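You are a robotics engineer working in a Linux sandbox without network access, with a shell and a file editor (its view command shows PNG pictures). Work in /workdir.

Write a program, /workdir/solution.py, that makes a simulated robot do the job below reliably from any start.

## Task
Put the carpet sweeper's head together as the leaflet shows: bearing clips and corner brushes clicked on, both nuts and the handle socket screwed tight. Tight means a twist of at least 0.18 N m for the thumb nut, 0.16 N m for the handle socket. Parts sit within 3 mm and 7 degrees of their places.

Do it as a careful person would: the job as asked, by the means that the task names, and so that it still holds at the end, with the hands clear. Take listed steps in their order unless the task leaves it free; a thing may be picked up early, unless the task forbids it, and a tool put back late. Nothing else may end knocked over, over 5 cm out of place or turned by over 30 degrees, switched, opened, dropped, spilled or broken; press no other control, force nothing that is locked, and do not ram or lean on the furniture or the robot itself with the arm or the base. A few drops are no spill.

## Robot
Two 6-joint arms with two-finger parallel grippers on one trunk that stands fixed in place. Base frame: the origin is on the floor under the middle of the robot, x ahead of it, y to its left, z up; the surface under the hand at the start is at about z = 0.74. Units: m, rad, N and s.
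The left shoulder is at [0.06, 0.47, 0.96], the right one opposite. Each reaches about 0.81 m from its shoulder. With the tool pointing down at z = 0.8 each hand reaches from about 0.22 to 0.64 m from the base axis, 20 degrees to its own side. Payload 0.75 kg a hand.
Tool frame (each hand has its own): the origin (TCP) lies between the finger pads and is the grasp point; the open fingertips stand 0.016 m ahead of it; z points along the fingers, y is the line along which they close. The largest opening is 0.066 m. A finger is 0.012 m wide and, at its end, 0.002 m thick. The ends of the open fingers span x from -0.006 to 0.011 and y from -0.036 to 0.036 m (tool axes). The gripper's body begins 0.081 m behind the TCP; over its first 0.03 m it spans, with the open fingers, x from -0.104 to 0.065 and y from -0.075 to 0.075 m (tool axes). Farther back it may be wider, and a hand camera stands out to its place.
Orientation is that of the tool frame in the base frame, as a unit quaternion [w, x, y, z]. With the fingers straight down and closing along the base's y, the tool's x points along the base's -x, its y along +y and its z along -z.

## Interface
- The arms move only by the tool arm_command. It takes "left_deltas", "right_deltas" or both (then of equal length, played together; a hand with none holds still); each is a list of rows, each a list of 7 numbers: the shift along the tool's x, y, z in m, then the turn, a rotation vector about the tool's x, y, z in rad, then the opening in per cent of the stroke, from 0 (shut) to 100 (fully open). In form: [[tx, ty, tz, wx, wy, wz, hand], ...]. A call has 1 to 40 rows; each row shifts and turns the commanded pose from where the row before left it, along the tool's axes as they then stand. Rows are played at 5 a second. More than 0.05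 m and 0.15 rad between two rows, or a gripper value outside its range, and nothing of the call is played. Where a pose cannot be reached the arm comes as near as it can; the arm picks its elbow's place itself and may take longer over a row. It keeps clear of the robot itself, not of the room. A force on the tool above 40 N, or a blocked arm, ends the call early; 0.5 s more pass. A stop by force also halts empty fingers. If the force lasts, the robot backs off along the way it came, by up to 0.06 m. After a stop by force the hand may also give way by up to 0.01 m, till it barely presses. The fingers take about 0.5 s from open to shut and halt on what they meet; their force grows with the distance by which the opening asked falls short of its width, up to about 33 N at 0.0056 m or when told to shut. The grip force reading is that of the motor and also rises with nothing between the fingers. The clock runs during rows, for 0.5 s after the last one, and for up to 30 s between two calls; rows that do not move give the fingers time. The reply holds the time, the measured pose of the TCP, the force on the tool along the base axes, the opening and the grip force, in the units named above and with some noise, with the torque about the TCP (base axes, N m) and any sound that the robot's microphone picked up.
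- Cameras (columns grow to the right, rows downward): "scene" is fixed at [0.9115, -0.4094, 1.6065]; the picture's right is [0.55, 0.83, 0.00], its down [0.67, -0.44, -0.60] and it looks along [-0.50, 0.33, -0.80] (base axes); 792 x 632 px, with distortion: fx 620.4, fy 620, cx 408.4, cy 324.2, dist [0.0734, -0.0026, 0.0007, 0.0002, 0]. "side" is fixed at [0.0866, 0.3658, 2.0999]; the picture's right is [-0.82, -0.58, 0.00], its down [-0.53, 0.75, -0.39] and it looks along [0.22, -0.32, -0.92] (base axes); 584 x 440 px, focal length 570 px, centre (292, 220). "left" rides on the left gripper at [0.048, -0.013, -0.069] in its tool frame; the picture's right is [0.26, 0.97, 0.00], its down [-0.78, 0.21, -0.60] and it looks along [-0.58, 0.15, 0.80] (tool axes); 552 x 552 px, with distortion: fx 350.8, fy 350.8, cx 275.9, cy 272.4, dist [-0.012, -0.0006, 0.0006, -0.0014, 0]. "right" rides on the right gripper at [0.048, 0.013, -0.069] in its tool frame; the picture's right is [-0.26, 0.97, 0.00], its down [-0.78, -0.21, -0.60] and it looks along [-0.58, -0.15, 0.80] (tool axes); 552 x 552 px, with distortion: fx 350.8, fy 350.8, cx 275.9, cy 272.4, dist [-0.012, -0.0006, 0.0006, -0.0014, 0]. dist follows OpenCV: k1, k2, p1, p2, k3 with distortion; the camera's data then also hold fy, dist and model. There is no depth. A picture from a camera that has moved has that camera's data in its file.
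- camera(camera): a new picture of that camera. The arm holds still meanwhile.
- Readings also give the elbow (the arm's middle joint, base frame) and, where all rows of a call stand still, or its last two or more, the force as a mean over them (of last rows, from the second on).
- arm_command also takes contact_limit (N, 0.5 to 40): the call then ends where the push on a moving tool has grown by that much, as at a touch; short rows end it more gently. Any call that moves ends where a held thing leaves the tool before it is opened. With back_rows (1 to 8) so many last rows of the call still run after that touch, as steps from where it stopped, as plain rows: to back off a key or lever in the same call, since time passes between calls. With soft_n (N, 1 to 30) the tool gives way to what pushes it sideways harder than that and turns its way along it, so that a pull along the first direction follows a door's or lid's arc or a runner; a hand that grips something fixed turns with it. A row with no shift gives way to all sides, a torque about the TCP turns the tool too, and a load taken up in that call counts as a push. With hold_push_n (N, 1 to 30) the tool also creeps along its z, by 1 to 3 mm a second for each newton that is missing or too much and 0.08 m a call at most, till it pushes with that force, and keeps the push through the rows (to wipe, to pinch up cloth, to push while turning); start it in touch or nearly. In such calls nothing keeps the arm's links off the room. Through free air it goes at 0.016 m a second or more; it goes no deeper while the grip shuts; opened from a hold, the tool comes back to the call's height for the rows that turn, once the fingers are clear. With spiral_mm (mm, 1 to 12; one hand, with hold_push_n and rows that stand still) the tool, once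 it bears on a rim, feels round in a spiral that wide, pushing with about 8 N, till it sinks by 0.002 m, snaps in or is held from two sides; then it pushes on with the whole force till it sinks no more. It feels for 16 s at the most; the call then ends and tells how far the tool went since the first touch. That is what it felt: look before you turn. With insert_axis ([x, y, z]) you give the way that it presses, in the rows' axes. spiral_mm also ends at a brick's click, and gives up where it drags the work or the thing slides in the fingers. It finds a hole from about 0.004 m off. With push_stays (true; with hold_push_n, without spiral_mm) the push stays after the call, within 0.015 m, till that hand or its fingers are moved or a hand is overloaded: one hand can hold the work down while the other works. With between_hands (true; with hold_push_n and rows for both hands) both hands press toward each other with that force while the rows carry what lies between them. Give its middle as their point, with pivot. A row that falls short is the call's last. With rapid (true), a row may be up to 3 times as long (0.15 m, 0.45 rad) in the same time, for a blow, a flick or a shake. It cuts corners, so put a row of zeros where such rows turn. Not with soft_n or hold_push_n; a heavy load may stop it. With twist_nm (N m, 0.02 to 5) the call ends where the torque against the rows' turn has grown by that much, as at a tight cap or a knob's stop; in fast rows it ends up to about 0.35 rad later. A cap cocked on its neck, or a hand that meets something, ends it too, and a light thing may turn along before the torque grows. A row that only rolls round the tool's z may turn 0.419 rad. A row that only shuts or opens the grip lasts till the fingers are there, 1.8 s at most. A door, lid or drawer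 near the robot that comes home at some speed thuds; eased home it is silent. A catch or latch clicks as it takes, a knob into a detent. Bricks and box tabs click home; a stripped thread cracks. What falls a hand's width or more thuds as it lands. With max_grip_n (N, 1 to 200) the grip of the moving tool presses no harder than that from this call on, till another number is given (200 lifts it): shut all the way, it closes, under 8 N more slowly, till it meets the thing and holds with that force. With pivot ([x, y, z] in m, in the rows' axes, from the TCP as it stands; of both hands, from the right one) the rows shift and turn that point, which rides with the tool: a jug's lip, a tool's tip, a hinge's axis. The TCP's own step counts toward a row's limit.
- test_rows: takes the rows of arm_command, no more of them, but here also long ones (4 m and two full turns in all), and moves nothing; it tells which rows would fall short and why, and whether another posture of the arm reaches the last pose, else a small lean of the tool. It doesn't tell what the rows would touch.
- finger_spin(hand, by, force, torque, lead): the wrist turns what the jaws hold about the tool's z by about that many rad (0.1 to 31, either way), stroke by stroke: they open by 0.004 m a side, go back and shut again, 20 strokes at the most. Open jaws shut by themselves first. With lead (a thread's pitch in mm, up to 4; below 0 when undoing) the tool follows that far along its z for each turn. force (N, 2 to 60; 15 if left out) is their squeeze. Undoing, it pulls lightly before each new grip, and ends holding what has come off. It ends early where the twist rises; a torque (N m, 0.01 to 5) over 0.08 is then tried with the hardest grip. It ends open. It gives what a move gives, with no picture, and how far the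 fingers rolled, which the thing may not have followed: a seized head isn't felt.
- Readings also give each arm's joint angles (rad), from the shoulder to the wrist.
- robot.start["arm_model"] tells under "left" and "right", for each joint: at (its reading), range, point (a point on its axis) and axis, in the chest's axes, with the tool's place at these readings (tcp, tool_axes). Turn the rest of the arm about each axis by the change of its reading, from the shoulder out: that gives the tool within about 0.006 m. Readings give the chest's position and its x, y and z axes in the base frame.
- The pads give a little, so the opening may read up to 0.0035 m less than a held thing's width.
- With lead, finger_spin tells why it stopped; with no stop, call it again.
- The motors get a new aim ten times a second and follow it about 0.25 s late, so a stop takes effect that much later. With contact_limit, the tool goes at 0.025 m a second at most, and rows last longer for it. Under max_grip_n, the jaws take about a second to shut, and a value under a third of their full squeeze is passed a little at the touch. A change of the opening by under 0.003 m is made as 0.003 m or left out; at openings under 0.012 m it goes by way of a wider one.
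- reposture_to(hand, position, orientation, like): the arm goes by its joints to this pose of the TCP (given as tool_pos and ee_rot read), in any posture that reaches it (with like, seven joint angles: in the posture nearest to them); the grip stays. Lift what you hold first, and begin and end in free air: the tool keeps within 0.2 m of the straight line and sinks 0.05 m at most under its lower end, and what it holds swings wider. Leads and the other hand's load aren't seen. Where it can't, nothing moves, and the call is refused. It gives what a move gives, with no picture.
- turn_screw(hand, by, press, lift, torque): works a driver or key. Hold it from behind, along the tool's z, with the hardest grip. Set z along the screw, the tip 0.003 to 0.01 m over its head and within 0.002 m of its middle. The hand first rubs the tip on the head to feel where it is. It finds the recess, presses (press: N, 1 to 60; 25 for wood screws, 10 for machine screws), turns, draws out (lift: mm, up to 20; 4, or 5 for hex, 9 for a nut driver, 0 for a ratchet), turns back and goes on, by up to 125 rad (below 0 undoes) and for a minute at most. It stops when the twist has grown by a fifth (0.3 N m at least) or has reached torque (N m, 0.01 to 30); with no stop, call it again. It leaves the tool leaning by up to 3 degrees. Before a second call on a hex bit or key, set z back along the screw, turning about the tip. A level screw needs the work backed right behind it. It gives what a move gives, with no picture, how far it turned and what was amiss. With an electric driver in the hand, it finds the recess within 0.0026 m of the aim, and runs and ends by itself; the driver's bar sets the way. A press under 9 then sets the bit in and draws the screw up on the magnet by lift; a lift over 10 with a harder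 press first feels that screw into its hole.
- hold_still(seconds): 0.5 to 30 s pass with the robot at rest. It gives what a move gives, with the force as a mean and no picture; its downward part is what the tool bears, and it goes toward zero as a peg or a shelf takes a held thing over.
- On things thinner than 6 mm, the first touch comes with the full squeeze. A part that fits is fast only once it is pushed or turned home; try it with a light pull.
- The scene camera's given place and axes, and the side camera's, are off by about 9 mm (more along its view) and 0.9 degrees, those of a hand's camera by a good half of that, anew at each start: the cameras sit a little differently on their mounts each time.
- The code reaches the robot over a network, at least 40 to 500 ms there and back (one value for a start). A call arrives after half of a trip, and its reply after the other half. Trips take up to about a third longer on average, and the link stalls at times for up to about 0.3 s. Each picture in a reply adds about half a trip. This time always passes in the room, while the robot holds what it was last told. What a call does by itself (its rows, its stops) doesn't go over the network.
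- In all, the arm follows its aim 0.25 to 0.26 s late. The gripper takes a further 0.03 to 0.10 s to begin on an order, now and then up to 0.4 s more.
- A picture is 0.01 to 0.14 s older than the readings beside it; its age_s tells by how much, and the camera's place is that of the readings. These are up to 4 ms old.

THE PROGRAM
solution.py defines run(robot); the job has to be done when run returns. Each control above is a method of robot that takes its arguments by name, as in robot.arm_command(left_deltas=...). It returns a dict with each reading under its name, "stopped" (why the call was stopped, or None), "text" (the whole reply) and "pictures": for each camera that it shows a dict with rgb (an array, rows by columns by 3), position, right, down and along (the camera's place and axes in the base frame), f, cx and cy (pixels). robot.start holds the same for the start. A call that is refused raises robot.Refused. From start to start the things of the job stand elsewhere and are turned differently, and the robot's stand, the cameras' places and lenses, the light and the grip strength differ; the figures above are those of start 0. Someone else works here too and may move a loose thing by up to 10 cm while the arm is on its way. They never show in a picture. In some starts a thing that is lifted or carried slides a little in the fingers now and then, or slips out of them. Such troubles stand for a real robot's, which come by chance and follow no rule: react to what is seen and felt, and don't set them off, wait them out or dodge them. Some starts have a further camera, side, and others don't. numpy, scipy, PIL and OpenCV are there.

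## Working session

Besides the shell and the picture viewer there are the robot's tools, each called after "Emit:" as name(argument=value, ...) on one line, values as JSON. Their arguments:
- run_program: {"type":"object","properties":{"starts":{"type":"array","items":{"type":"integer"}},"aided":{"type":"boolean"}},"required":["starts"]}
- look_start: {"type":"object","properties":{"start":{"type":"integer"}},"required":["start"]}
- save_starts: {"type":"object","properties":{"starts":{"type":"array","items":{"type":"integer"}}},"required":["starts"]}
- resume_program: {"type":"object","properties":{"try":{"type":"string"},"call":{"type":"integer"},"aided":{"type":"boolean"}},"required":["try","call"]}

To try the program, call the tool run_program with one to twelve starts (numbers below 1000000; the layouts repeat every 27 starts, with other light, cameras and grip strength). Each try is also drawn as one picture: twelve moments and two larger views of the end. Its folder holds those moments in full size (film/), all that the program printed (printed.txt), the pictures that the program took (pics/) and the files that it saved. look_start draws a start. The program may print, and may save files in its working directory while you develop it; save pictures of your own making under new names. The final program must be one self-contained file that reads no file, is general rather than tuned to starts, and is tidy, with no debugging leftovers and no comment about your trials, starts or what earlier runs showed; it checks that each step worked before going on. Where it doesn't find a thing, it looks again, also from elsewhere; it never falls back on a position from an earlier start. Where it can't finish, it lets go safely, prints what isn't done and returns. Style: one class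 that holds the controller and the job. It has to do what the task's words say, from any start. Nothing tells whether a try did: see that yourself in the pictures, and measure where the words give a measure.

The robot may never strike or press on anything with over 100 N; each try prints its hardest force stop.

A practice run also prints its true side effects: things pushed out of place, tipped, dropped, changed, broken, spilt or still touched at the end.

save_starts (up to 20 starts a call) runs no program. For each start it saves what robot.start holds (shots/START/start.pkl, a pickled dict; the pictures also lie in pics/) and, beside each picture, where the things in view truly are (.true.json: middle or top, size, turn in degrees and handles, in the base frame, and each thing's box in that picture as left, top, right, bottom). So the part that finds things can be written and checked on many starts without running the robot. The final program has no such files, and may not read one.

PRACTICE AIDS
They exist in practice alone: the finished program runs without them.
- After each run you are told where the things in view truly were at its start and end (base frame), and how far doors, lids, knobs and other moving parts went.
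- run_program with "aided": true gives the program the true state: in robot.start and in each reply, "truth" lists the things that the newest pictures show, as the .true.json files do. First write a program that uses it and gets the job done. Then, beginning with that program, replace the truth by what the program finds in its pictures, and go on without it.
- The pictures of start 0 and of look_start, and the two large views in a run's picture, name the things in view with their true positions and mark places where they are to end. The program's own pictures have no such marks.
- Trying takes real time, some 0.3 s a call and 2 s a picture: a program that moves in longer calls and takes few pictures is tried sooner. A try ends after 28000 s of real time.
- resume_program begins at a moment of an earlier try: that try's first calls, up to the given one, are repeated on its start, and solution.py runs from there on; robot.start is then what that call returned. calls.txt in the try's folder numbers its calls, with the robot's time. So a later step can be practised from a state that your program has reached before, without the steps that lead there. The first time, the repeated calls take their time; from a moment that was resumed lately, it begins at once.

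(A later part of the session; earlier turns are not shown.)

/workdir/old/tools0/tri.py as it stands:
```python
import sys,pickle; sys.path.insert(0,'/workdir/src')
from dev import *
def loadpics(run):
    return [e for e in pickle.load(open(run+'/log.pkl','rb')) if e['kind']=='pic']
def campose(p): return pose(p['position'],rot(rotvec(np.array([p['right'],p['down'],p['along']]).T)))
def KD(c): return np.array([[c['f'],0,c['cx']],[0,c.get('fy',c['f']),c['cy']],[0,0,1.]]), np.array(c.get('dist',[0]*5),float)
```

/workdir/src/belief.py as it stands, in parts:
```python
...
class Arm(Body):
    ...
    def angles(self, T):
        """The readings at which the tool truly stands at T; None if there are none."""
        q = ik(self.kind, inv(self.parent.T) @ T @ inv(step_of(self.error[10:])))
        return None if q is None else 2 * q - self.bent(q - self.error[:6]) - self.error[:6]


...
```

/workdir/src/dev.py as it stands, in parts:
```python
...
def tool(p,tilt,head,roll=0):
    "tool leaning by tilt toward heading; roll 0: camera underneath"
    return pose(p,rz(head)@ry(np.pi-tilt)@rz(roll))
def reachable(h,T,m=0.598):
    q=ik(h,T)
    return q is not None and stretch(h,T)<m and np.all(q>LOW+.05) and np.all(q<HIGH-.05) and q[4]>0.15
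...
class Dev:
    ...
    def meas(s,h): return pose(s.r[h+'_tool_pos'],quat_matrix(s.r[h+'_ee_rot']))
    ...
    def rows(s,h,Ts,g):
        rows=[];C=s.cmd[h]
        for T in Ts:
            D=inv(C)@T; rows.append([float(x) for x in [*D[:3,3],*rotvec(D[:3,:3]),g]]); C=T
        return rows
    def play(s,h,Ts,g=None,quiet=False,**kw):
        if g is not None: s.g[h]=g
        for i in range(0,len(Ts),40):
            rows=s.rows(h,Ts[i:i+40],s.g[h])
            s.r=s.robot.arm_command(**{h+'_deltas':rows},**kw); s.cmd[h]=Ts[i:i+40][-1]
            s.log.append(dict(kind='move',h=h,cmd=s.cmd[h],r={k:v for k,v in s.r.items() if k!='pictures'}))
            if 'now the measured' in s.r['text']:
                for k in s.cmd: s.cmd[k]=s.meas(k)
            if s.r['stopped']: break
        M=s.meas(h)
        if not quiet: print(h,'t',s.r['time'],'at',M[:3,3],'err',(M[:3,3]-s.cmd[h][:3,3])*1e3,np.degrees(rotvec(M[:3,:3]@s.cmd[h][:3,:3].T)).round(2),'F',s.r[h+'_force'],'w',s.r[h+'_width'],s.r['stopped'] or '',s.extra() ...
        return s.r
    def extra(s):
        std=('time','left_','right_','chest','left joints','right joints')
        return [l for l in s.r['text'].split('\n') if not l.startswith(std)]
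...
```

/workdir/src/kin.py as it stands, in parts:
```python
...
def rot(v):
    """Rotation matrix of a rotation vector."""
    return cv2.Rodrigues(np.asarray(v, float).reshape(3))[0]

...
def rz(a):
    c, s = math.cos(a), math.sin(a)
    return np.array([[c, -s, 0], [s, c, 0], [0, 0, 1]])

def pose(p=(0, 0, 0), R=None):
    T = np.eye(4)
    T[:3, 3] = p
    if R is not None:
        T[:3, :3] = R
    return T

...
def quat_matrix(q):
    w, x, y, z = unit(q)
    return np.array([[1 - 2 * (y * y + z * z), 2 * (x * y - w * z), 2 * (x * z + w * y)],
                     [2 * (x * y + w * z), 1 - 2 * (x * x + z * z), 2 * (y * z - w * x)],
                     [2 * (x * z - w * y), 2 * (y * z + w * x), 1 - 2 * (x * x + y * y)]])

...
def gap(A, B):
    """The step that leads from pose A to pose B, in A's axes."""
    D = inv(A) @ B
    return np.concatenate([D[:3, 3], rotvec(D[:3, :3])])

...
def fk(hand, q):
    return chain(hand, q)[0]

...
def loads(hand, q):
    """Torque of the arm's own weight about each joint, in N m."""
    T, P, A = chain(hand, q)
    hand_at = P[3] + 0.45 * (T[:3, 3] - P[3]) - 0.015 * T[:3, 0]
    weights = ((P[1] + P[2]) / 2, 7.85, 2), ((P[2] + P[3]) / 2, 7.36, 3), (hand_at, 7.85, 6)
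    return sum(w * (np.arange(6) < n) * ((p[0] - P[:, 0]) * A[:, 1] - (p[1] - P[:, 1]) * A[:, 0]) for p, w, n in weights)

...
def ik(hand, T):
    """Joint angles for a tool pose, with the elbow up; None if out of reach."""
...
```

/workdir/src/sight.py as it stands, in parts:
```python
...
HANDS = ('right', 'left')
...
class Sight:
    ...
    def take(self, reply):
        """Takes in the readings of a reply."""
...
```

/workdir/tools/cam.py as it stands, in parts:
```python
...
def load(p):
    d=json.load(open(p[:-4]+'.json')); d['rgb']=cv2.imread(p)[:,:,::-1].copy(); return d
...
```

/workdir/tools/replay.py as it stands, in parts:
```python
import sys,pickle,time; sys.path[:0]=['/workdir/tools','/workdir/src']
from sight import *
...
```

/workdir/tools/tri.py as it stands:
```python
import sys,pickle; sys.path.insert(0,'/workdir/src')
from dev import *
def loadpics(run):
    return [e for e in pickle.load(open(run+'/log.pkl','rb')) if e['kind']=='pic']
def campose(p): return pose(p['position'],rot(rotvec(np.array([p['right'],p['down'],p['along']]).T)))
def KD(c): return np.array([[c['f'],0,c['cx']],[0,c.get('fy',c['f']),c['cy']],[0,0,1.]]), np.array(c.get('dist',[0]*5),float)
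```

```bash
cd /workdir; python3 tools/fric0.py
```

```text
runs/005_start3/log.pkl left 20
   0 20 [2.2] res 2.8 g 0.0 0.0
   1 20 [ 6.8 -1.3  1.3] res 6.8 g 2.0 9.0
   2 20 [ 3.1  2.1 -0.1] res 7.0 g 2.2 3.6
   3 20 [-2.2 28.1 39.3] res 16.9 g -0.3 0.5
   4 20 [  5.  -21.3 -17.6] res 5.9 g -0.2 0.4
   5 20 [-2.2] res 14.3 g -0.1 0.0
runs/005_start3/log.pkl right 48
   0 37 [2.8] res 2.2 g 0.0 0.0
   1 24 [ 8.6 -2.   1.5] res 3.5 g 1.8 9.0
   2 34 [4.3 0.8 0.9] res 5.9 g 2.2 3.7
   3 31 [ 0.9 12.9 -3.3] res 14.7 g -0.4 0.2
   4 31 [ 2.2 -7.   0.9] res 4.8 g -0.4 0.5
   5 38 [-2.1] res 11.8 g -0.0 0.0
runs/010_start3/log.pkl right 137
   0 52 [2.] res 2.4 g 0.0 0.0
   1 30 [11.9 -1.8  0.5] res 5.6 g 2.4 8.8
   2 49 [25.8  2.1 -6. ] res 5.7 g 2.7 3.6
   3 83 [  1.7 -48.4   6.9] res 6.5 g -0.1 0.1
   4 73 [-10.2 -29.   75.9] res 5.4 g -0.1 0.2
   5 89 [1.7] res 6.5 g -0.0 0.0
runs/010_start4/log.pkl right 137
   0 63 [0.9] res 3.0 g 0.0 0.0
   1 31 [11.  -2.1  0.3] res 7.2 g 2.4 8.7
   2 61 [ 36.1   3.5 -10. ] res 9.4 g 2.7 3.6
   3 72 [ -0.3 -61.6  15. ] res 6.2 g 0.0 0.1
   4 77 [ -3.8 -54.8  29.6] res 6.1 g -0.1 0.2
   5 83 [0.4] res 6.0 g -0.0 0.0
runs/011_start5/log.pkl right 164
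   0 1 [-0.6] res 0.0 g 0.0 0.0
   1 30 [-354.7   -1.2   52.3] res 1.4 g 7.1 7.2
   2 30 [19.6  1.6 -5.8] res 3.6 g 3.1 3.4
   3 23 [ -7.8 -35.7  86.2] res 1.4 g 0.1 0.1
   4 45 [ -3.1 -57.9  40. ] res 4.2 g 0.1 0.2
   5 23 [-1.3] res 2.8 g -0.0 -0.0
runs/011_start8/log.pkl right 164
   0 6 [1.4] res 0.8 g 0.0 0.0
   1 27 [-405.    -1.3   59.5] res 1.5 g 7.1 7.2
   2 25 [-1.7  1.3  1.4] res 1.8 g 3.1 3.4
   3 21 [-3.7 14.2 37.6] res 1.9 g 0.1 0.1
   4 38 [ -0.7 -54.9   8.4] res 3.0 g 0.1 0.2
   5 18 [-1.] res 2.4 g -0.0 0.0
```

```bash
cd /workdir; cat > solution.py <<'E'
import sys; sys.path.insert(0,'/workdir/src')
from dev import *
from scipy.spatial.transform import Rotation
def quat(T): return [float(x) for x in np.roll(Rotation.from_matrix(T[:3,:3]).as_quat(),1)]
def run(robot):
    d=Dev(robot); rng=np.random.default_rng(1); out=[]; H=('left','right')
    def both(Q):
        r=robot.arm_command(**{h+'_deltas':d.rows(h,[fk(h,q) for q in Q[h]],100) for h in H}); d.r=r
        for h in H: d.cmd[h]=fk(h,Q[h][-1])
        if r['stopped'] or 'measured' in r['text']: print('!!',d.extra())
    def probe(tag):
        q={h:ik(h,d.cmd[h]) for h in H}; amp=np.array([.015,.05,.03,.025,.025,.025]); s=rng.choice([-1,1],6)
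        for k,ramp in ((1,[.3,.6,.8,.9,.96,1,1]),(-1,[-.3,.3,.6,.8,.9,.96,1,1])):
            both({h:[q[h]+k*s*amp*x for x in ramp] for h in H})
            for h in H: out.append((tag,h,k*s,ik(h,d.cmd[h]),ik(h,d.meas(h))))
    def rep(h,T):
        t=d.r['time']; d.r=robot.reposture_to(hand=h,position=[float(x) for x in T[:3,3]],orientation=quat(T)); d.cmd[h]=T
        print('rep',h,round(d.r['time']-t,1),gap(T,d.meas(h))*1e3,d.extra())
    probe('start')
    for h in H: rep(h,d.meas(h))
    probe('rep0')
    for i in range(12):
        Q={}
        for h,y in zip(H,(1,-1)):
            while True:
                T=tool([rng.uniform(.3,.56),y*rng.uniform(.2,.45),rng.uniform(.9,.96)],rng.uniform(0,.6),rng.uniform(-2,2)); T=T@pose(R=rz(rng.uniform(-1.5,1.5)))
                if reachable(h,T,.57) and ik(h,T)[4]>.4 and abs(ik(h,T)[5])<2.5: break
            Q[h]=ik(h,T)
        q0={h:ik(h,d.cmd[h]) for h in H}; n=int(max(np.abs((Q[h]-q0[h])/[.06,.06,.06,.06,.06,.09]).max() for h in H))+2; n=min(n,39)
        try: both({h:[q0[h]+(Q[h]-q0[h])*(k+1)/n for k in range(n)] for h in H})
        except robot.Refused as e: print(e); continue
        probe('a')
        if i%4==3:
            for h in H: rep(h,d.meas(h))
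            probe('rep')
    pickle.dump(out,open('out.pkl','wb'))
E
```

```text
(no output)
```

Emit:
run_program(starts=[3,5,8], aided=true)

```text
start 3: the program ran to its end; ended at 142 s after 54 calls; force stops 0; side effects: none; picture: runs/012_start3/film.png
truly, at the start (base frame, m): brush roller middle [0.57, -0.285, 0.773], turned 0.0 degrees; sweeper wheel middle [0.48, -0.195, 0.773], turned 0.0 degrees; sweeper wheel middle [0.48, -0.253, 0.773], turned 0.0 degrees; fluff pan middle [0.372, 0.365, 0.771], turned -90.0 degrees; brush comb middle [0.365, 0.185, 0.771], turned -90.0 degrees; sweeper wheel middle [0.48, -0.311, 0.773], turned 0.0 degrees; sweeper wheel middle [0.48, -0.369, 0.773], turned 0.0 degrees; fluff pan middle [0.302, 0.365, 0.771], turned -90.0 degrees; brush comb middle [0.305, 0.185, 0.771], turned -90.0 degrees; sweeper hood middle [0.52, 0.325, 0.772], turned -90.0 degrees; handle yoke middle [0.365, -0.035, 0.775], turned 0.0 degrees; bearing clip middle [0.426, -0.182, 0.752], turned 175.0 degrees; corner brush middle [0.295, -0.294, 0.759], turned 25.0 degrees; thumb nut middle [0.272, 0.041, 0.755], turned -177.0 degrees; bearing clip middle [0.587, -0.16, 0.752], turned 63.0 degrees; corner brush middle [0.277, -0.386, 0.759], turned 114.0 degrees
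truly, at the end (base frame, m): brush roller middle [0.57, -0.285, 0.773], turned 0.0 degrees; sweeper wheel middle [0.48, -0.195, 0.773], turned 0.0 degrees; sweeper wheel middle [0.48, -0.253, 0.773], turned 0.0 degrees; fluff pan middle [0.372, 0.365, 0.771], turned -90.0 degrees; brush comb middle [0.365, 0.185, 0.771], turned -90.0 degrees; sweeper wheel middle [0.48, -0.311, 0.773], turned 0.0 degrees; sweeper wheel middle [0.48, -0.369, 0.773], turned 0.0 degrees; fluff pan middle [0.302, 0.365, 0.771], turned -90.0 degrees; brush comb middle [0.305, 0.185, 0.771], turned -90.0 degrees; sweeper hood middle [0.52, 0.325, 0.772], turned -90.0 degrees; handle yoke middle [0.365, -0.035, 0.775], turned 0.0 degrees; bearing clip middle [0.426, -0.182, 0.752], turned 175.0 degrees; corner brush middle [0.295, -0.294, 0.759], turned 25.0 degrees; thumb nut middle [0.272, 0.041, 0.755], turned -177.0 degrees; bearing clip middle [0.587, -0.16, 0.752], turned 63.0 degrees; corner brush middle [0.277, -0.386, 0.759], turned 114.0 degrees
rep left 0.8 [-0.0103 -0.0735  1.2019 -1.9917  2.0077 -0.03  ] []
rep right 0.9 [-0.1807  0.3039  0.6041  1.9996 -0.008  -0.028 ] []
rep left 0.8 [ 0.3957 -0.1015  1.0016 -1.636   2.244   2.03  ] []
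rep right 0.8 [ 1.3358 -0.4682  2.2218  4.7002  4.9242 -3.6906] []
rep left 0.8 [ 0.1597 -1.2774  0.9554  4.3624 -0.538   2.3022] []
rep right 0.8 [ 0.5561  0.0982  1.1494  2.0986  3.8875 -0.6856] []
rep left 0.8 [-0.0057 -0.0018 -0.0998  1.5391 -1.2769 -0.032 ] []
rep right 0.8 [ 0.4917 -0.0927  1.3999  4.3528  1.0322 -1.5323] []

start 5: the program ran to its end; ended at 151 s after 54 calls; force stops 0; side effects: none; picture: runs/012_start5/film.png
truly, at the start (base frame, m): brush roller middle [0.62, -0.335, 0.773], turned 0.0 degrees; sweeper wheel middle [0.529, -0.245, 0.773], turned 0.0 degrees; sweeper wheel middle [0.529, -0.303, 0.773], turned 0.0 degrees; fluff pan middle [0.309, 0.149, 0.769], turned -92.0 degrees; brush comb middle [0.415, 0.135, 0.771], turned -90.0 degrees; sweeper wheel middle [0.529, -0.361, 0.773], turned 0.0 degrees; sweeper wheel middle [0.529, -0.419, 0.773], turned 0.0 degrees; fluff pan middle [0.352, 0.315, 0.771], turned -90.0 degrees; brush comb middle [0.355, 0.135, 0.771], turned -90.0 degrees; sweeper hood middle [0.587, 0.321, 0.772], turned -174.0 degrees; handle yoke middle [0.415, -0.085, 0.775], turned 0.0 degrees; bearing clip middle [0.409, -0.209, 0.752], turned 33.0 degrees; corner brush middle [0.362, -0.227, 0.759], turned -111.0 degrees; thumb nut middle [0.424, 0.035, 0.755], turned -90.0 degrees; bearing clip middle [0.59, -0.216, 0.752], turned -69.0 degrees; corner brush middle [0.336, -0.15, 0.759], turned -157.0 degrees
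truly, at the end (base frame, m): brush roller middle [0.62, -0.335, 0.773], turned 0.0 degrees; sweeper wheel middle [0.529, -0.245, 0.773], turned 0.0 degrees; sweeper wheel middle [0.529, -0.303, 0.773], turned 0.0 degrees; fluff pan middle [0.309, 0.149, 0.769], turned -92.0 degrees; brush comb middle [0.415, 0.135, 0.771], turned -90.0 degrees; sweeper wheel middle [0.529, -0.361, 0.773], turned 0.0 degrees; sweeper wheel middle [0.529, -0.419, 0.773], turned 0.0 degrees; fluff pan middle [0.352, 0.315, 0.771], turned -90.0 degrees; brush comb middle [0.355, 0.135, 0.771], turned -90.0 degrees; sweeper hood middle [0.587, 0.321, 0.772], turned -174.0 degrees; handle yoke middle [0.415, -0.085, 0.775], turned 0.0 degrees; bearing clip middle [0.409, -0.209, 0.752], turned 33.0 degrees; corner brush middle [0.362, -0.227, 0.759], turned -111.0 degrees; thumb nut middle [0.424, 0.035, 0.755], turned -90.0 degrees; bearing clip middle [0.59, -0.216, 0.752], turned -69.0 degrees; corner brush middle [0.336, -0.15, 0.759], turned -157.0 degrees
rep left 1.1 [ 0.1613 -0.2494  2.608   0.016   3.9993 -0.04  ] []
rep right 1.1 [-0.1907  0.1034  0.3049  0.008   1.9996 -0.006 ] []
rep left 0.9 [ 0.4797 -0.1563  1.3021 -1.2974  4.2121  2.0931] []
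rep right 1.0 [ 1.4714 -0.5559  2.1508  4.2564  0.8237 -1.0676] []
rep left 1.0 [ 0.5565 -1.5237  1.2283  2.9086  0.6141  1.7644] []
rep right 1.0 [ 1.4409  0.0312  1.77    0.0641  1.9758 -0.2783] []
rep left 1.0 [ 0.203  -0.0645 -0.2113  0.      0.      0.    ] []
rep right 1.0 [ 0.2078  0.0473  1.9012  4.1067 -1.7823 -1.5343] []

start 8: the program ran to its end; ended at 142 s after 54 calls; force stops 0; side effects: none; picture: runs/012_start8/film.png
truly, at the start (base frame, m): brush roller middle [0.62, -0.385, 0.773], turned 0.0 degrees; sweeper wheel middle [0.529, -0.295, 0.773], turned 0.0 degrees; sweeper wheel middle [0.529, -0.353, 0.773], turned 0.0 degrees; fluff pan middle [0.422, 0.265, 0.771], turned -90.0 degrees; brush comb middle [0.415, 0.085, 0.771], turned -90.0 degrees; sweeper wheel middle [0.529, -0.411, 0.773], turned 0.0 degrees; sweeper wheel middle [0.529, -0.469, 0.773], turned 0.0 degrees; fluff pan middle [0.362, 0.279, 0.771], turned 92.0 degrees; brush comb middle [0.355, 0.085, 0.771], turned -90.0 degrees; sweeper hood middle [0.57, 0.225, 0.772], turned -90.0 degrees; handle yoke middle [0.415, -0.135, 0.775], turned 0.0 degrees; bearing clip middle [0.463, -0.272, 0.752], turned 163.0 degrees; corner brush middle [0.348, -0.296, 0.759], turned -58.0 degrees; thumb nut middle [0.303, 0.245, 0.747], turned -55.0 degrees; bearing clip middle [0.571, -0.245, 0.752], turned 138.0 degrees; corner brush middle [0.442, -0.482, 0.759], turned 142.0 degrees
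truly, at the end (base frame, m): brush roller middle [0.62, -0.385, 0.773], turned 0.0 degrees; sweeper wheel middle [0.529, -0.295, 0.773], turned 0.0 degrees; sweeper wheel middle [0.529, -0.353, 0.773], turned 0.0 degrees; fluff pan middle [0.422, 0.265, 0.771], turned -90.0 degrees; brush comb middle [0.415, 0.085, 0.771], turned -90.0 degrees; sweeper wheel middle [0.529, -0.411, 0.773], turned 0.0 degrees; sweeper wheel middle [0.529, -0.469, 0.773], turned 0.0 degrees; fluff pan middle [0.362, 0.279, 0.771], turned 92.0 degrees; brush comb middle [0.355, 0.085, 0.771], turned -90.0 degrees; sweeper hood middle [0.57, 0.225, 0.772], turned -90.0 degrees; handle yoke middle [0.415, -0.135, 0.775], turned 0.0 degrees; bearing clip middle [0.463, -0.272, 0.752], turned 163.0 degrees; corner brush middle [0.348, -0.296, 0.759], turned -58.0 degrees; thumb nut middle [0.303, 0.245, 0.747], turned -55.0 degrees; bearing clip middle [0.571, -0.245, 0.752], turned 138.0 degrees; corner brush middle [0.442, -0.482, 0.759], turned 142.0 degrees
rep left 0.8 [ 0.175  -0.1642  1.9059  0.024   3.9993 -0.04  ] []
rep right 0.8 [0.0138 0.1039 0.3988 0.     0.     0.    ] []
rep left 0.7 [ 0.7391 -0.011   1.0167  0.6723  3.9419  0.1281] []
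rep right 0.8 [ 1.6191 -0.4043  2.1829  4.7816  2.6786 -1.1874] []
rep left 0.8 [-0.2209 -1.4457  0.9386  2.6106  1.5304 -2.5986] []
rep right 0.8 [ 0.5326  0.3371  1.6102  2.3215  1.7737 -0.3439] []
rep left 0.8 [ 0.0058  0.0014  0.0998  0.2661 -2.8151  0.012 ] []
rep right 0.9 [ 0.1293  0.1845  1.6998  2.5668 -3.0666  0.008 ] []
```

```bash
cd /workdir; cat > tools/fric1.py <<'E'
import sys,pickle; sys.path[:0]=['/workdir/tools','/workdir/src']
from kin import *
np.set_printoptions(precision=1,suppress=True,linewidth=170)
for s in(3,5,8):
    out=pickle.load(open(f'runs/012_start{s}/out.pkl','rb'))
    for h in('left','right'):
        L=[o for o in out if o[1]==h]; tags=np.array([o[0] for o in L]); S=np.array([o[2] for o in L]); E=np.array([o[3]-o[4] for o in L])*1e3; G=np.array([loads(h,o[4]) for o in L]); k=tags!='start'
        print(s,h); res=np.zeros_like(E)
        for j in range(6):
            X=np.stack([np.ones(len(L)),G[:,j],S[:,j],S[:,j]*np.abs(G[:,j])],1)
            if j in(0,5): X=X[:,[0,2]]
            c=np.linalg.lstsq(X[k],E[k,j],rcond=None)[0]; res[:,j]=E[:,j]-X@c; print('  ',j,c,'res %.1f'%res[k,j].std(),'g %.2f %.2f'%(G[:,j].min(),G[:,j].max()))
        if s==3:
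            m=(res[::2]+res[1::2])/2
            for t,r in zip(tags[::2],m): print('     ',t,r)
E
python3 tools/fric1.py
```

```text
3 left
   0 [-0.5  2.5] res 1.6 g 0.00 0.00
   1 [-2.8 -3.1  8.2  2. ] res 1.5 g 3.63 7.32
   2 [-2.8 -1.  11.8 -2.1] res 2.7 g 2.79 3.62
   3 [ -0.3 -10.1   2.    6.5] res 2.6 g -0.45 0.40
   4 [ 0.3 -5.9  1.1 13.9] res 2.7 g -0.19 0.34
   5 [-0.5  4.6] res 3.1 g -0.03 0.05
      start [ 1.1 16.1  8.  -3.5 -2.2  1. ]
      rep0 [ 0.6  0.3 -1.  -1.8  1.8 -1.6]
      a [-1.   1.5 -2.6  0.   3.5 -0.4]
      a [-1.1 -0.7  1.2  0.8 -0.7 -0.9]
      a [-0.5 -1.3  2.7  0.7  1.8  1.4]
      a [-1.8  0.2  1.1  3.5  1.4 -1.5]
      rep [ 0.4 -1.9  3.1  1.1 -5.1  0.9]
      a [ 2.3 -0.  -0.5 -2.9  1.7  4.7]
      a [-0.2  0.3 -0.7 -0.9 -1.2  0.2]
      a [ 1.7  0.8 -0.6 -1.  -0.3 -0.7]
      a [ 0.3  1.2 -2.2 -1.6  1.   2.4]
      rep [-0.4  1.1 -2.2  2.3 -0.2 -2. ]
      a [-0.3 -2.   0.5  1.3 -0.8 -0.6]
      a [-0.5 -1.3  3.  -0.9 -3.1 -1.7]
      a [ 0.5  0.1  1.5  0.2 -0.6 -0.8]
      a [ 0.6  1.8 -2.8 -3.2  1.3  2.3]
      rep [-0.5  0.  -0.6  2.4 -0.4 -1.7]
3 right
   0 [0.2 2.1] res 1.3 g 0.00 0.00
   1 [-1.8 -3.3  8.3  1.9] res 1.5 g 3.86 8.10
   2 [-13.2   2.1  23.   -4.9] res 2.5 g 2.89 3.57
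   3 [  1.1 -10.4   0.5  11.7] res 2.5 g -0.34 0.36
   4 [ 1.2 -4.3  2.2  6.7] res 3.2 g -0.12 0.37
   5 [0.1 3. ] res 3.5 g -0.04 0.02
      start [-0.4 11.7  6.9  2.7 -4.1 -0.1]
      rep0 [-0.5 -0.5 -1.2 -1.6 -0.6 -1.8]
      a [-1.4 -0.7  1.9  0.6 -0.8 -0.3]
      a [-1.  -1.3 -0.1  1.2  0.4 -0. ]
      a [-2.  -1.6  1.7  0.7 -3.2 -4. ]
      a [-0.6 -0.8 -0.8  1.2 -0.2 -2.5]
      rep [ 0.3 -0.   0.5 -0.3 -1.3 -0.6]
      a [ 1.2 -0.2  1.  -1.  -1.1  3.3]
      a [ 1.5 -1.   3.3 -2.1 -4.3  2.9]
      a [ 1.3 -1.   1.8  1.1  1.   4.3]
      a [ 0.  -1.   1.   0.6  0.2  2.1]
      rep [ 0.9  2.6 -1.4  0.1  3.  -2.1]
      a [-0.8 -0.6 -0.2 -0.9 -0.  -3.2]
      a [ 0.6  0.9 -1.6 -3.6  2.7  1. ]
      a [-0.2  1.4 -0.7  1.1 -0.6  2.4]
      a [ 1.   1.5 -3.3  1.9  3.9 -1.4]
      rep [-0.4  2.4 -1.9  1.   1.  -0.1]
5 left
   0 [0.4 1.7] res 1.7 g 0.00 0.00
   1 [ 3.9 -4.2  9.1  1.7] res 2.0 g 3.63 7.55
   2 [-25.2   6.    7.8  -0.4] res 3.0 g 2.79 3.62
   3 [-0.8 -7.3  2.8  0.7] res 3.0 g -0.45 0.40
   4 [ 0.5 -9.2  2.3 11.9] res 3.1 g -0.19 0.34
   5 [0.7 3.5] res 3.6 g -0.03 0.05
5 right
   0 [0.6 1.5] res 1.9 g 0.00 0.00
   1 [-0.9 -3.3  8.4  1.7] res 2.2 g 3.84 8.09
   2 [-23.7   5.3   2.1   1. ] res 3.1 g 2.90 3.57
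   3 [-0.9 -2.2  2.4  5.7] res 2.8 g -0.34 0.36
   4 [  0.7 -11.2   0.7  10.3] res 4.1 g -0.11 0.36
   5 [0.3 2.6] res 4.3 g -0.04 0.02
8 left
   0 [0.1 1.8] res 1.3 g 0.00 0.00
   1 [-3.6 -3.   7.   2. ] res 1.8 g 3.63 7.32
   2 [-0.5 -1.9  2.9  1. ] res 2.9 g 2.79 3.61
   3 [ -0.9 -11.    3.1  -1.4] res 2.9 g -0.45 0.40
   4 [ 0.4 -3.3  2.6  5.4] res 3.9 g -0.19 0.34
   5 [1.4 2.3] res 3.6 g -0.03 0.05
8 right
   0 [-0.1  2.4] res 1.3 g 0.00 0.00
   1 [-1.4 -3.5  7.6  2. ] res 1.8 g 3.85 8.10
   2 [ 7.  -3.8 15.  -2.8] res 2.7 g 2.90 3.57
   3 [  0.7 -10.    1.7   6.9] res 2.6 g -0.34 0.36
   4 [-0.4 -1.5  3.4 -1. ] res 3.5 g -0.12 0.37
   5 [0.1 2.2] res 2.6 g -0.04 0.02
```

```bash
cd /workdir; cat > src/motion.py <<'E'
from sight import *

OPEN = 0.066


def lag(hand, q, way):
    """How far ahead of its reading each soft joint has to be aimed while it turns the given way."""
    load = loads(hand, q)
    friction = np.array([2, 8, 5.5, 2, 2, 2.8]) + np.abs(load) * [0, 1.9, 0, 5, 7, 0]
    return (way * friction - load * [0, 3.55, 2, 9, 6, 0]) / 1000


def between(A, B, share):
    return pose(A[:3, 3] + share * (B[:3, 3] - A[:3, 3]), A[:3, :3] @ rot(share * gap(A, B)[3:]))


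def raised(T, height):
    return pose([0, 0, height]) @ T


def eased(count):
    """Shares of a way, row by row, that begin and end gently."""
    speed = np.minimum(np.minimum(np.arange(1, count + 1) / 2, (np.arange(count, 0, -1) / 3.5) ** 1.5), 1)
    return np.cumsum(speed) / speed.sum()


class Motion(Sight):
    def __init__(self, robot):
        super().__init__(robot)
        self.aim, self.trim = {}, {hand: np.zeros(6) for hand in HANDS}
        self.opening = {hand: self.reply[hand + '_width'] for hand in HANDS}

    def anchor(self, hand):
        """Gives the arm an aim that is known exactly, and at which it stays where it is."""
        q = self.arm[hand].q
        aim = q + lag(hand, q, 0)
        T = fk(hand, aim)
        turn = np.roll(Rotation.from_matrix(T[:3, :3]).as_quat(), 1)
        self.take(self.robot.reposture_to(hand=hand, position=T[:3, 3].tolist(), orientation=turn.tolist()))
        self.aim[hand], self.trim[hand] = aim, np.zeros(6)

    def send(self, aims, **options):
        """Plays rows of joint aims, split up where they are too long. True if nothing stopped them."""
        steps, last = [], {hand: self.aim[hand] for hand in aims}
        for row in zip(*aims.values()):
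            row = dict(zip(aims, row))
            sizes = [np.linalg.norm(gap(fk(hand, last[hand]), fk(hand, row[hand])).reshape(2, 3), axis=1) for hand in aims]
            count = int(np.max(np.array(sizes) / [0.047, 0.14])) + 1
            steps += [{hand: last[hand] + (row[hand] - last[hand]) * (i + 1) / count for hand in aims} for i in range(count)]
            last = row
        for first in range(0, len(steps), 40):
            rows = {hand + '_deltas': [] for hand in aims}
            for step in steps[first:first + 40]:
                for hand, q in step.items():
                    row = gap(fk(hand, self.aim[hand]), fk(hand, q)).tolist()
                    rows[hand + '_deltas'].append(row + [min(100.0, 100 * self.opening[hand] / OPEN)])
                    self.aim[hand] = q
            reply = self.take(self.robot.arm_command(**rows, **options))
            if reply['stopped'] or 'now the measured' in reply['text']:
                for hand in aims:
                    self.anchor(hand)
                return False
        return True

    def drive(self, paths, learn=0.8, **options):
        """Takes the joints' readings along paths, aiming ahead by what they lag."""
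        aims = {}
        for hand, path in paths.items():
            q, aims[hand] = self.arm[hand].q, []
            ahead = self.aim[hand] - q
            for goal in path:
                self.trim[hand] *= math.exp(-np.linalg.norm(goal - q) / 0.2)
                wanted = lag(hand, goal, np.sign(goal - q)) + self.trim[hand]
                ahead = ahead + (wanted - ahead) * (1 - np.exp(-((goal - q) / 6e-4) ** 2))
                aims[hand].append(goal + ahead)
                q = goal
        if not self.send(aims, **options):
            return False
        for hand, path in paths.items():
            self.trim[hand] += learn * np.clip(path[-1] - self.arm[hand].q, -0.01, 0.01)
        return True

    def line(self, hand, T, step=0.02):
        """Joint path along a straight line to T."""
        arm = self.arm[hand]
        size = np.linalg.norm(gap(arm.T, T).reshape(2, 3), axis=1) / [step, 6 * step]
        count = int(size.max() + min(2.5, 1.5 * size.max())) + 1
        return [arm.angles(between(arm.T, T, share)) for share in eased(count)]
E
cat > solution.py <<'E'
import sys,pickle; sys.path[:0]=['/workdir/src']
from motion import *
from dev import tool,reachable
def run(robot):
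    j=Motion(robot); rng=np.random.default_rng(1); h='right'; j.base.local=np.eye(4); j.anchor(h); arm=j.arm[h]; out=[]
    for i in range(10):
        while True:
            T=tool([rng.uniform(.35,.56),-rng.uniform(.08,.4),.88],0,0)@pose(R=rz(rng.uniform(-1.5,1.5)))
            if reachable(h,raised(T,.05),.59): break
        q0,q1=arm.q,arm.angles(raised(T,.05)); n=int(np.abs((q1-q0)/[.08,.08,.08,.1,.1,.13]).max())+3
        j.drive({h:[q0+(q1-q0)*s for s in eased(n)]},learn=.3); row=[gap(raised(T,.05),arm.T)]
        for z,st in((.02,.012),(.012,.004),(.008,.003),(.005,.002),(.003,.002),(.001,.002),(0,.002),(0,.002),(0,.002)):
            j.drive({h:j.line(h,raised(T,z),st)}); row.append(gap(raised(T,z),arm.T))
        out.append(row)
    pickle.dump(out,open('out.pkl','wb'))
E
```

```text
(no output)
```

Emit:
run_program(starts=[5], aided=true)

```text
start 5: the program ran to its end; ended at 166 s after 101 calls; force stops 0; side effects: none; picture: runs/013_start5/film.png
truly, at the start (base frame, m): brush roller middle [0.62, -0.335, 0.773], turned 0.0 degrees; sweeper wheel middle [0.529, -0.245, 0.773], turned 0.0 degrees; sweeper wheel middle [0.529, -0.303, 0.773], turned 0.0 degrees; fluff pan middle [0.309, 0.149, 0.769], turned -92.0 degrees; brush comb middle [0.415, 0.135, 0.771], turned -90.0 degrees; sweeper wheel middle [0.529, -0.361, 0.773], turned 0.0 degrees; sweeper wheel middle [0.529, -0.419, 0.773], turned 0.0 degrees; fluff pan middle [0.352, 0.315, 0.771], turned -90.0 degrees; brush comb middle [0.355, 0.135, 0.771], turned -90.0 degrees; sweeper hood middle [0.587, 0.321, 0.772], turned -174.0 degrees; handle yoke middle [0.415, -0.085, 0.775], turned 0.0 degrees; bearing clip middle [0.409, -0.209, 0.752], turned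 33.0 degrees; corner brush middle [0.362, -0.227, 0.759], turned -111.0 degrees; thumb nut middle [0.424, 0.035, 0.755], turned -90.0 degrees; bearing clip middle [0.59, -0.216, 0.752], turned -69.0 degrees; corner brush middle [0.336, -0.15, 0.759], turned -157.0 degrees
truly, at the end (base frame, m): brush roller middle [0.62, -0.335, 0.773], turned 0.0 degrees; sweeper wheel middle [0.529, -0.245, 0.773], turned 0.0 degrees; sweeper wheel middle [0.529, -0.303, 0.773], turned 0.0 degrees; fluff pan middle [0.309, 0.149, 0.769], turned -92.0 degrees; brush comb middle [0.415, 0.135, 0.771], turned -90.0 degrees; sweeper wheel middle [0.529, -0.361, 0.773], turned 0.0 degrees; sweeper wheel middle [0.529, -0.419, 0.773], turned 0.0 degrees; fluff pan middle [0.352, 0.315, 0.771], turned -90.0 degrees; brush comb middle [0.355, 0.135, 0.771], turned -90.0 degrees; sweeper hood middle [0.587, 0.321, 0.772], turned -174.0 degrees; handle yoke middle [0.415, -0.085, 0.775], turned 0.0 degrees; bearing clip middle [0.409, -0.209, 0.752], turned 33.0 degrees; corner brush middle [0.362, -0.227, 0.759], turned -111.0 degrees; thumb nut middle [0.424, 0.035, 0.755], turned -90.0 degrees; bearing clip middle [0.59, -0.216, 0.752], turned -69.0 degrees; corner brush middle [0.336, -0.15, 0.759], turned -157.0 degrees
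```

```bash
cd /workdir; python3 - <<'E'
import pickle,numpy as np
np.set_printoptions(precision=2,suppress=True,linewidth=170)
o=np.array(pickle.load(open('runs/013_start5/out.pkl','rb')))*1e3
print(np.sqrt((o**2).mean(0))); print(np.linalg.norm(o[:,:,:2],axis=2)); print(o[:,:,2])
E
```

```text
[[0.89 0.85 1.12 2.97 3.68 4.69]
 [0.51 0.55 0.54 1.63 1.6  3.3 ]
 [0.53 0.63 1.42 3.37 2.73 3.67]
 [0.84 0.43 1.65 2.33 4.83 2.66]
 [0.77 0.65 1.1  2.28 3.34 3.55]
 [0.8  0.55 0.64 2.22 1.96 1.89]
 [0.63 0.5  1.13 3.34 2.91 3.43]
 [0.78 0.63 1.19 3.13 3.66 3.24]
 [0.89 0.57 0.95 3.82 3.82 3.98]
 [0.53 0.43 1.39 2.11 2.68 2.55]]
[[0.26 0.35 0.47 0.54 0.58 0.17 0.32 1.02 0.63 1.21]
 [2.08 0.36 0.49 0.77 0.38 2.08 0.22 1.25 0.73 0.88]
 [1.1  0.93 0.39 0.57 0.12 0.45 0.89 0.53 0.46 0.57]
 [0.87 0.68 1.45 1.43 1.6  1.18 0.16 0.85 0.64 0.46]
 [0.73 0.51 0.51 1.27 0.63 0.72 1.78 1.68 2.47 0.93]
 [2.06 0.96 0.55 1.29 2.07 0.91 0.91 0.65 0.36 0.28]
 [0.25 0.32 0.57 1.08 0.92 0.74 0.38 1.18 0.24 0.51]
 [0.95 0.78 0.9  0.73 1.07 0.34 0.95 0.68 0.46 0.47]
 [0.69 0.77 0.62 0.65 0.36 0.63 0.55 0.81 1.75 0.68]
 [1.6  1.28 1.37 0.53 0.51 0.97 0.38 0.83 0.11 0.19]]
[[-0.8 -0.3  0.3  1.3  0.1  0.2 -0.7 -0.3 -1.3  1.1]
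 [ 0.5 -0.1 -1.   3.6 -0.3 -0.8 -3.3  1.9 -2.1  2.1]
 [-1.4  0.4 -0.4  0.3  0.9 -0.6  0.2 -0.2 -0.1  0.2]
 [-0.2 -0.3  2.9 -0.2 -1.2 -0.2 -0.3  0.3  0.4 -0.2]
 [ 0.3 -1.4  0.6  3.4 -2.6  1.5  0.2 -3.   0.9  1.7]
 [-0.9 -0.4  2.4  0.  -0.8  0.4  0.2  0.8 -0.5 -0.8]
 [-2.1  0.2  0.   0.2  0.5  0.4 -0.1 -0.2  0.2  0.3]
 [ 0.1 -0.6  1.   0.2 -0.6  0.5  0.9 -0.6  0.8 -3. ]
 [-1.9 -0.2  0.7  0.5 -0.6  0.2 -0.3 -0.5  1.   1. ]
 [ 0.8 -0.2  1.7 -0.7 -1.2  0.4  0.5  0.2  0.1 -0.3]]
```

```bash
cd /workdir; python3 - <<'E'
import pickle,sys,numpy as np
sys.path[:0]=['src']
from kin import *
np.set_printoptions(precision=1,suppress=True,linewidth=190)
L=pickle.load(open('runs/011_start5/log.pkl','rb')); h='right'
qc=np.array([ik(h,e['cmd']) for e in L]); T=[pose(e['r'][h+'_tool_pos'],quat_matrix(e['r'][h+'_ee_rot'])) for e in L]; qm=np.array([ik(h,t) for t in T]); qr=np.array([np.delete(e['r'][h+'_joint angles'],2) for e in L])
for i in list(range(0,56,2))+list(range(66,95))+list(range(150,165)): print(i,(qc[i]-qc[0])*1e3,(qm[i]-qm[0])*1e3,((qr[i]-qr[0])*1e3).round().astype(int),(T[i][:3,3]-L[i]['cmd'][:3,3])*1e3)
E
```

```text
0 [0. 0. 0. 0. 0. 0.] [0. 0. 0. 0. 0. 0.] [0 0 0 0 0 0] [-2.5 -0.2  0.3]
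2 [2. 6. 4. 3. 3. 3.] [ 0.3  2.5 -0.3 -1.9 -1.   1.2] [ 0  4 -2  0 -2  0] [ 0.5 -0.2  3.4]
4 [ 4. 12.  8.  6.  6.  6.] [ 2.9  8.5 -1.5 -2.8  7.   2. ] [ 1  9 -2  0  7  2] [ 1.3 -0.2  4.8]
6 [ 6. 18. 12.  9.  9.  9.] [ 3.4 13.1  1.6  6.3  8.2 10.9] [ 3 14  0  9 11  9] [1.7 0.6 5.7]
8 [ 8. 24. 16. 12. 12. 12.] [ 5.6 19.6  1.6  6.  11.8 11.3] [ 5 21  0  9 12 11] [3.  0.9 6.6]
10 [10. 30. 20. 15. 15. 15.] [ 7.  24.8  6.   8.4 15.4  9.8] [ 7 25  5  9 16 11] [3.1 0.5 6.8]
12 [12. 36. 24. 18. 18. 18.] [ 9.7 32.9  7.5 15.  21.2 13.7] [ 8 33  9 16 19 13] [2.6 1.4 6.4]
14 [14. 42. 28. 21. 21. 21.] [11.9 37.3 14.5 14.7 20.  20.3] [12 39 14 16 21 21] [2.9 1.1 6.3]
16 [16. 48. 32. 24. 24. 24.] [14.4 44.3 17.8 14.1 22.6 23.2] [14 44 17 16 23 21] [3.4 0.9 6. ]
18 [18. 54. 36. 27. 27. 27.] [16.6 52.2 20.3 20.2 33.1 24.7] [15 53 21 23 33 23] [2.1 0.7 5.5]
20 [20. 60. 40. 30. 30. 30.] [18.5 57.3 23.  22.  34.3 31.9] [17 58 24 23 33 32] [3.  1.1 6.2]
22 [22. 66. 44. 33. 33. 33.] [20.  61.3 29.5 28.2 34.5 30.9] [19 61 28 30 35 32] [2.8 1.4 6.4]
24 [20. 60. 40. 30. 30. 30.] [20.2 62.2 29.6 27.8 36.4 31.2] [19 63 29 30 37 32] [-0.7  0.7  2.2]
26 [18. 54. 36. 27. 27. 27.] [18.5 62.2 27.7 21.9 34.7 30.1] [19 63 26 25 35 32] [-1.8 -0.6 -1.1]
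28 [16. 48. 32. 24. 24. 24.] [16.6 60.7 24.6 18.2 31.5 25.8] [15 63 23 20 33 26] [-2.4 -1.1 -3.5]
30 [14. 42. 28. 21. 21. 21.] [16.5 62.5 17.8 13.4 27.3 27.9] [15 63 17 16 26 26] [-2.5 -0.4 -6.5]
32 [12. 36. 24. 18. 18. 18.] [13.1 61.7 17.1 12.3 24.3 19. ] [12 61 17 16 25 18] [-3.6 -1.6 -9.8]
34 [10. 30. 20. 15. 15. 15.] [11.2 61.3  5.6 12.5 26.  14.7] [10 61  5 14 26 18] [ -3.1  -0.6 -10.6]
36 [ 8. 24. 16. 12. 12. 12.] [11.  59.5  3.7  7.3 23.3 18.8] [10 61  2  9 25 18] [ -4.3  -0.8 -13.2]
38 [ 6. 18. 12.  9.  9.  9.] [ 9.2 58.  -1.8  4.4 19.8 18.2] [ 8 58 -2  7 19 18] [ -4.2  -0.6 -15.1]
40 [ 4. 12.  8.  6.  6.  6.] [ 6.2 46.  -1.7  4.   7.   7.4] [ 5 47 -4  6  7  7] [ -3.1   0.2 -13.4]
42 [2. 6. 4. 3. 3. 3.] [ 4.3 40.  -4.4  0.8  8.1  8.7] [ 3 40 -5  4  9  7] [ -4.   -0.4 -13.8]
44 [ 0.  0.  0. -0.  0.  0.] [ 1.6 38.4 -9.1 -1.   7.9  0.6] [ 1 39 -9  2  9  0] [ -4.5  -0.9 -15.9]
46 [-2. -6. -4. -3. -3. -3.] [-1.7 29.5 -9.8 -1.3  3.  -0.8] [ -2  30 -11   0   2   0] [ -4.6  -1.2 -15.5]
48 [ -4. -12.  -8.  -6.  -6.  -6.] [ -2.8  25.2 -14.9  -3.7   1.7  -7. ] [ -4  26 -16  -1   2  -7] [ -5.   -0.7 -16.2]
50 [ -6. -18. -12.  -9.  -9.  -9.] [ -5.8  21.8 -24.4  -4.2   2.8  -8.2] [ -6  23 -25  -3   2  -7] [ -4.2  -0.3 -16.1]
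52 [ -8. -24. -16. -12. -12. -12.] [ -5.6  13.3 -24.2 -14.6   0.6 -11.8] [ -6  14 -26 -14   2 -12] [ -5.   -1.1 -16.1]
54 [ -6. -18. -12.  -9.  -9.  -9.] [ -5.8  13.4 -27.  -13.1  -4.9 -10.6] [ -6  12 -26 -12  -7 -10] [ -0.8   0.2 -10.9]
66 [ 6. 18. 12.  9.  9.  9.] [ 4.4 11.5 -0.8  4.2 16.2  8.5] [ 3 12 -4  7 18  7] [1.1 0.3 7.1]
67 [ 7. 18. 12.  9.  9.  9.] [ 4.  12.2 -1.   5.5 17.3  7.5] [ 3 12 -4  7 19  7] [ 1.2 -0.2  6.8]
68 [ 8. 18. 12.  9.  9.  9.] [ 6.  12.8 -2.   5.5 17.7  7.5] [ 5 14 -4  7 19  9] [1.1 0.3 6.8]
69 [ 9. 18. 12.  9.  9.  9.] [ 6.8 12.9 -1.9  5.4 17.5  8.3] [ 7 14 -4  7 19  9] [1.1 0.2 6.7]
70 [10. 18. 12.  9.  9.  9.] [ 9.2 14.4 -4.2  4.9 21.2 10.9] [ 8 14 -4  7 19 11] [0.7 0.6 6.6]
71 [11. 18. 12.  9.  9.  9.] [ 9.6 17.5 -3.5  6.1 19.  10.9] [10 18 -4  7 19 13] [0.7 0.5 4.9]
72 [12. 18. 12.  9.  9.  9.] [10.4 17.8 -3.2  6.  18.5 11.7] [10 18 -4  7 19 13] [0.7 0.4 4.7]
73 [13. 18. 12.  9.  9.  9.] [10.7 17.1  1.3  6.5 11.8  8.1] [10 18  0  7 14  9] [0.8 0.2 3.8]
74 [14. 18. 12.  9.  9.  9.] [10.8 16.8  2.9  6.5 10.4  6.2] [10 18  0  7 12  7] [ 0.9 -0.3  3.5]
75 [15. 18. 12.  9.  9.  9.] [12.9 16.5  3.   6.4 10.7  6.3] [12 18  2  7 12  7] [0.6 0.1 3.6]
76 [16. 18. 12.  9.  9.  9.] [12.3 17.4  2.2  7.8 12.2  5.2] [12 18  2  7 12  7] [ 0.7 -0.4  3.4]
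77 [17. 18. 12.  9.  9.  9.] [15.2 18.3  2.   5.8 12.8  8.9] [14 18  2  7 12  7] [0.3 0.  3. ]
78 [18. 18. 12.  9.  9.  9.] [15.2 18.2  3.   5.8 11.9  8.9] [14 18  3  7 12  7] [ 0.5 -0.5  2.8]
79 [19. 18. 12.  9.  9.  9.] [17.1 17.9  3.5  5.8 11.8  8.9] [17 18  3  7 12  9] [ 0.2 -0.2  2.8]
80 [20. 18. 12.  9.  9.  9.] [17.2 17.8  4.1  5.7 11.3  9. ] [17 19  3  7 12  9] [ 0.3 -0.6  2.7]
81 [19. 18. 12.  9.  9.  9.] [17.4 18.1  3.9  5.7 11.2  9.2] [17 19  3  7 12  9] [ 0.1 -0.1  2.6]
82 [18. 18. 12.  9.  9.  9.] [17.5 18.   4.4  5.7 10.8  9.4] [17 19  3  7 12  9] [-0.3  0.3  2.5]
83 [17. 18. 12.  9.  9.  9.] [17.5 18.   4.4  5.7 10.8  9.4] [17 19  3  7 12  9] [-0.6  0.7  2.5]
84 [16. 18. 12.  9.  9.  9.] [17.5 18.1  4.6  5.7 10.5  9.4] [17 19  3  7 12  9] [-0.9  1.1  2.4]
85 [15. 18. 12.  9.  9.  9.] [15.8 19.1  3.2  7.1 12.5  7. ] [15 19  3  7 12  9] [-0.8  1.   2.3]
86 [14. 18. 12.  9.  9.  9.] [15.7 19.2  2.6  7.2 12.9  6.8] [15 19  3  9 12  9] [-1.   1.4  2.4]
87 [13. 18. 12.  9.  9.  9.] [14.5 19.2  3.   7.2 12.5  5.6] [14 19  3  9 12  7] [-1.   1.3  2.3]
88 [12. 18. 12.  9.  9.  9.] [14.  19.4  3.4  7.2 11.9  5.2] [14 19  3  9 12  7] [-1.2  1.5  2.1]
89 [11. 18. 12.  9.  9.  9.] [11.9 19.4  3.3  7.3 11.8  3. ] [12 19  3  9 12  6] [-0.8  1.1  2.1]
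90 [10. 18. 12.  9.  9.  9.] [10.1 20.   2.5  8.7 13.6  2.6] [10 19  3  9 12  6] [-0.9  0.9  2. ]
91 [ 9. 18. 12.  9.  9.  9.] [10.  19.9  2.8  8.7 13.5  4.5] [10 19  3  9 14  7] [-1.2  1.2  2. ]
92 [ 8. 18. 12.  9.  9.  9.] [ 9.5 19.   5.1  5.5 11.7  7.5] [ 8 19  3  9 14  7] [-1.2  0.8  1.8]
93 [ 7. 18. 12.  9.  9.  9.] [ 7.5 18.4  6.1  7.3 10.   6.7] [ 7 19  3  9 14  7] [-1.1  0.7  1.8]
94 [ 6. 18. 12.  9.  9.  9.] [ 6.3 18.3  5.2  7.4 11.   5.5] [ 5 19  2  9 14  7] [-1.   0.7  2.1]
150 [ 6. 18. 12.  9.  9.  9.] [ 4.6 23.7 -1.4  7.8 19.5  9.4] [ 3 25 -4  9 21  7] [-0.6  0.   1.3]
151 [ 6.  22.2 15.6  8.8  1.2  9.5] [ 4.1 24.3 -1.3  8.7 13.1  8.6] [ 3 25 -4  9 16  7] [0.4 0.6 4. ]
152 [ 6.  26.6 19.1  8.6 -6.6 10. ] [ 4.4 26.1 -4.6  7.4 13.   7.5] [ 3 25 -4 11 11  7] [1.2 1.1 7.1]
153 [  6.   30.9  22.5   8.3 -14.4  10.5] [ 4.5 27.1 -0.8  8.2  2.6  9.5] [ 3 28 -2 11  2  7] [1.7 1.7 8.6]
154 [  6.   35.4  25.8   8.1 -22.1  10.9] [ 4.7 29.9  5.8  7.9 -6.7 10.3] [ 3 30  5 11 -5  9] [1.2 1.5 8.5]
155 [  6.   39.9  29.    7.9 -29.8  11.4] [  3.6  34.1  11.3   9.7 -17.7   6.8] [  3  35  10  11 -17   9] [1.3 1.3 8. ]
156 [  6.   44.5  32.1   7.6 -37.5  11.9] [  3.6  37.7  15.7   9.4 -25.7   7.3] [  3  39  14  11 -24   9] [1.1 1.2 8.1]
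157 [  6.   49.1  35.    7.4 -45.1  12.4] [  3.6  41.7  18.7   9.3 -32.6   7.7] [  3  42  17  11 -31   9] [1.1 1.2 8.4]
158 [  6.   53.8  37.9   7.1 -52.6  12.9] [  3.6  47.1  20.8  10.4 -38.7   7.4] [  3  49  19  11 -37   9] [0.9 1.3 8.2]
159 [  6.   58.6  40.7   6.9 -60.2  13.4] [  4.1  51.7  22.6   8.9 -46.5   8.9] [  3  51  23  11 -47   9] [1.3 1.6 8.6]
160 [  6.   63.4  43.3   6.6 -67.6  13.9] [  3.5  55.1  27.    8.7 -54.4   8.8] [  3  56  26  11 -52   9] [1.2 1.2 8.8]
161 [  6.   68.3  45.9   6.4 -75.1  14.4] [  4.3  60.3  30.1   8.4 -62.7  10. ] [  3  61  28  11 -61   9] [1.  1.5 8.5]
162 [  6.   73.3  48.4   6.1 -82.5  14.9] [  3.1  67.   30.8   9.7 -68.5   6.4] [  3  68  29  11 -68   9] [1.3 1.3 8.1]
163 [  6.   78.3  50.7   5.8 -89.9  15.4] [  3.5  70.6  35.    8.1 -77.9   8.1] [  3  72  33  11 -77   9] [1.3 1.3 8.3]
164 [  6.   83.4  53.    5.6 -97.2  15.9] [  4.6  75.5  38.5   2.4 -85.4  16.3] [  3  75  38   7 -85  13] [1.3 0.8 8.1]
```

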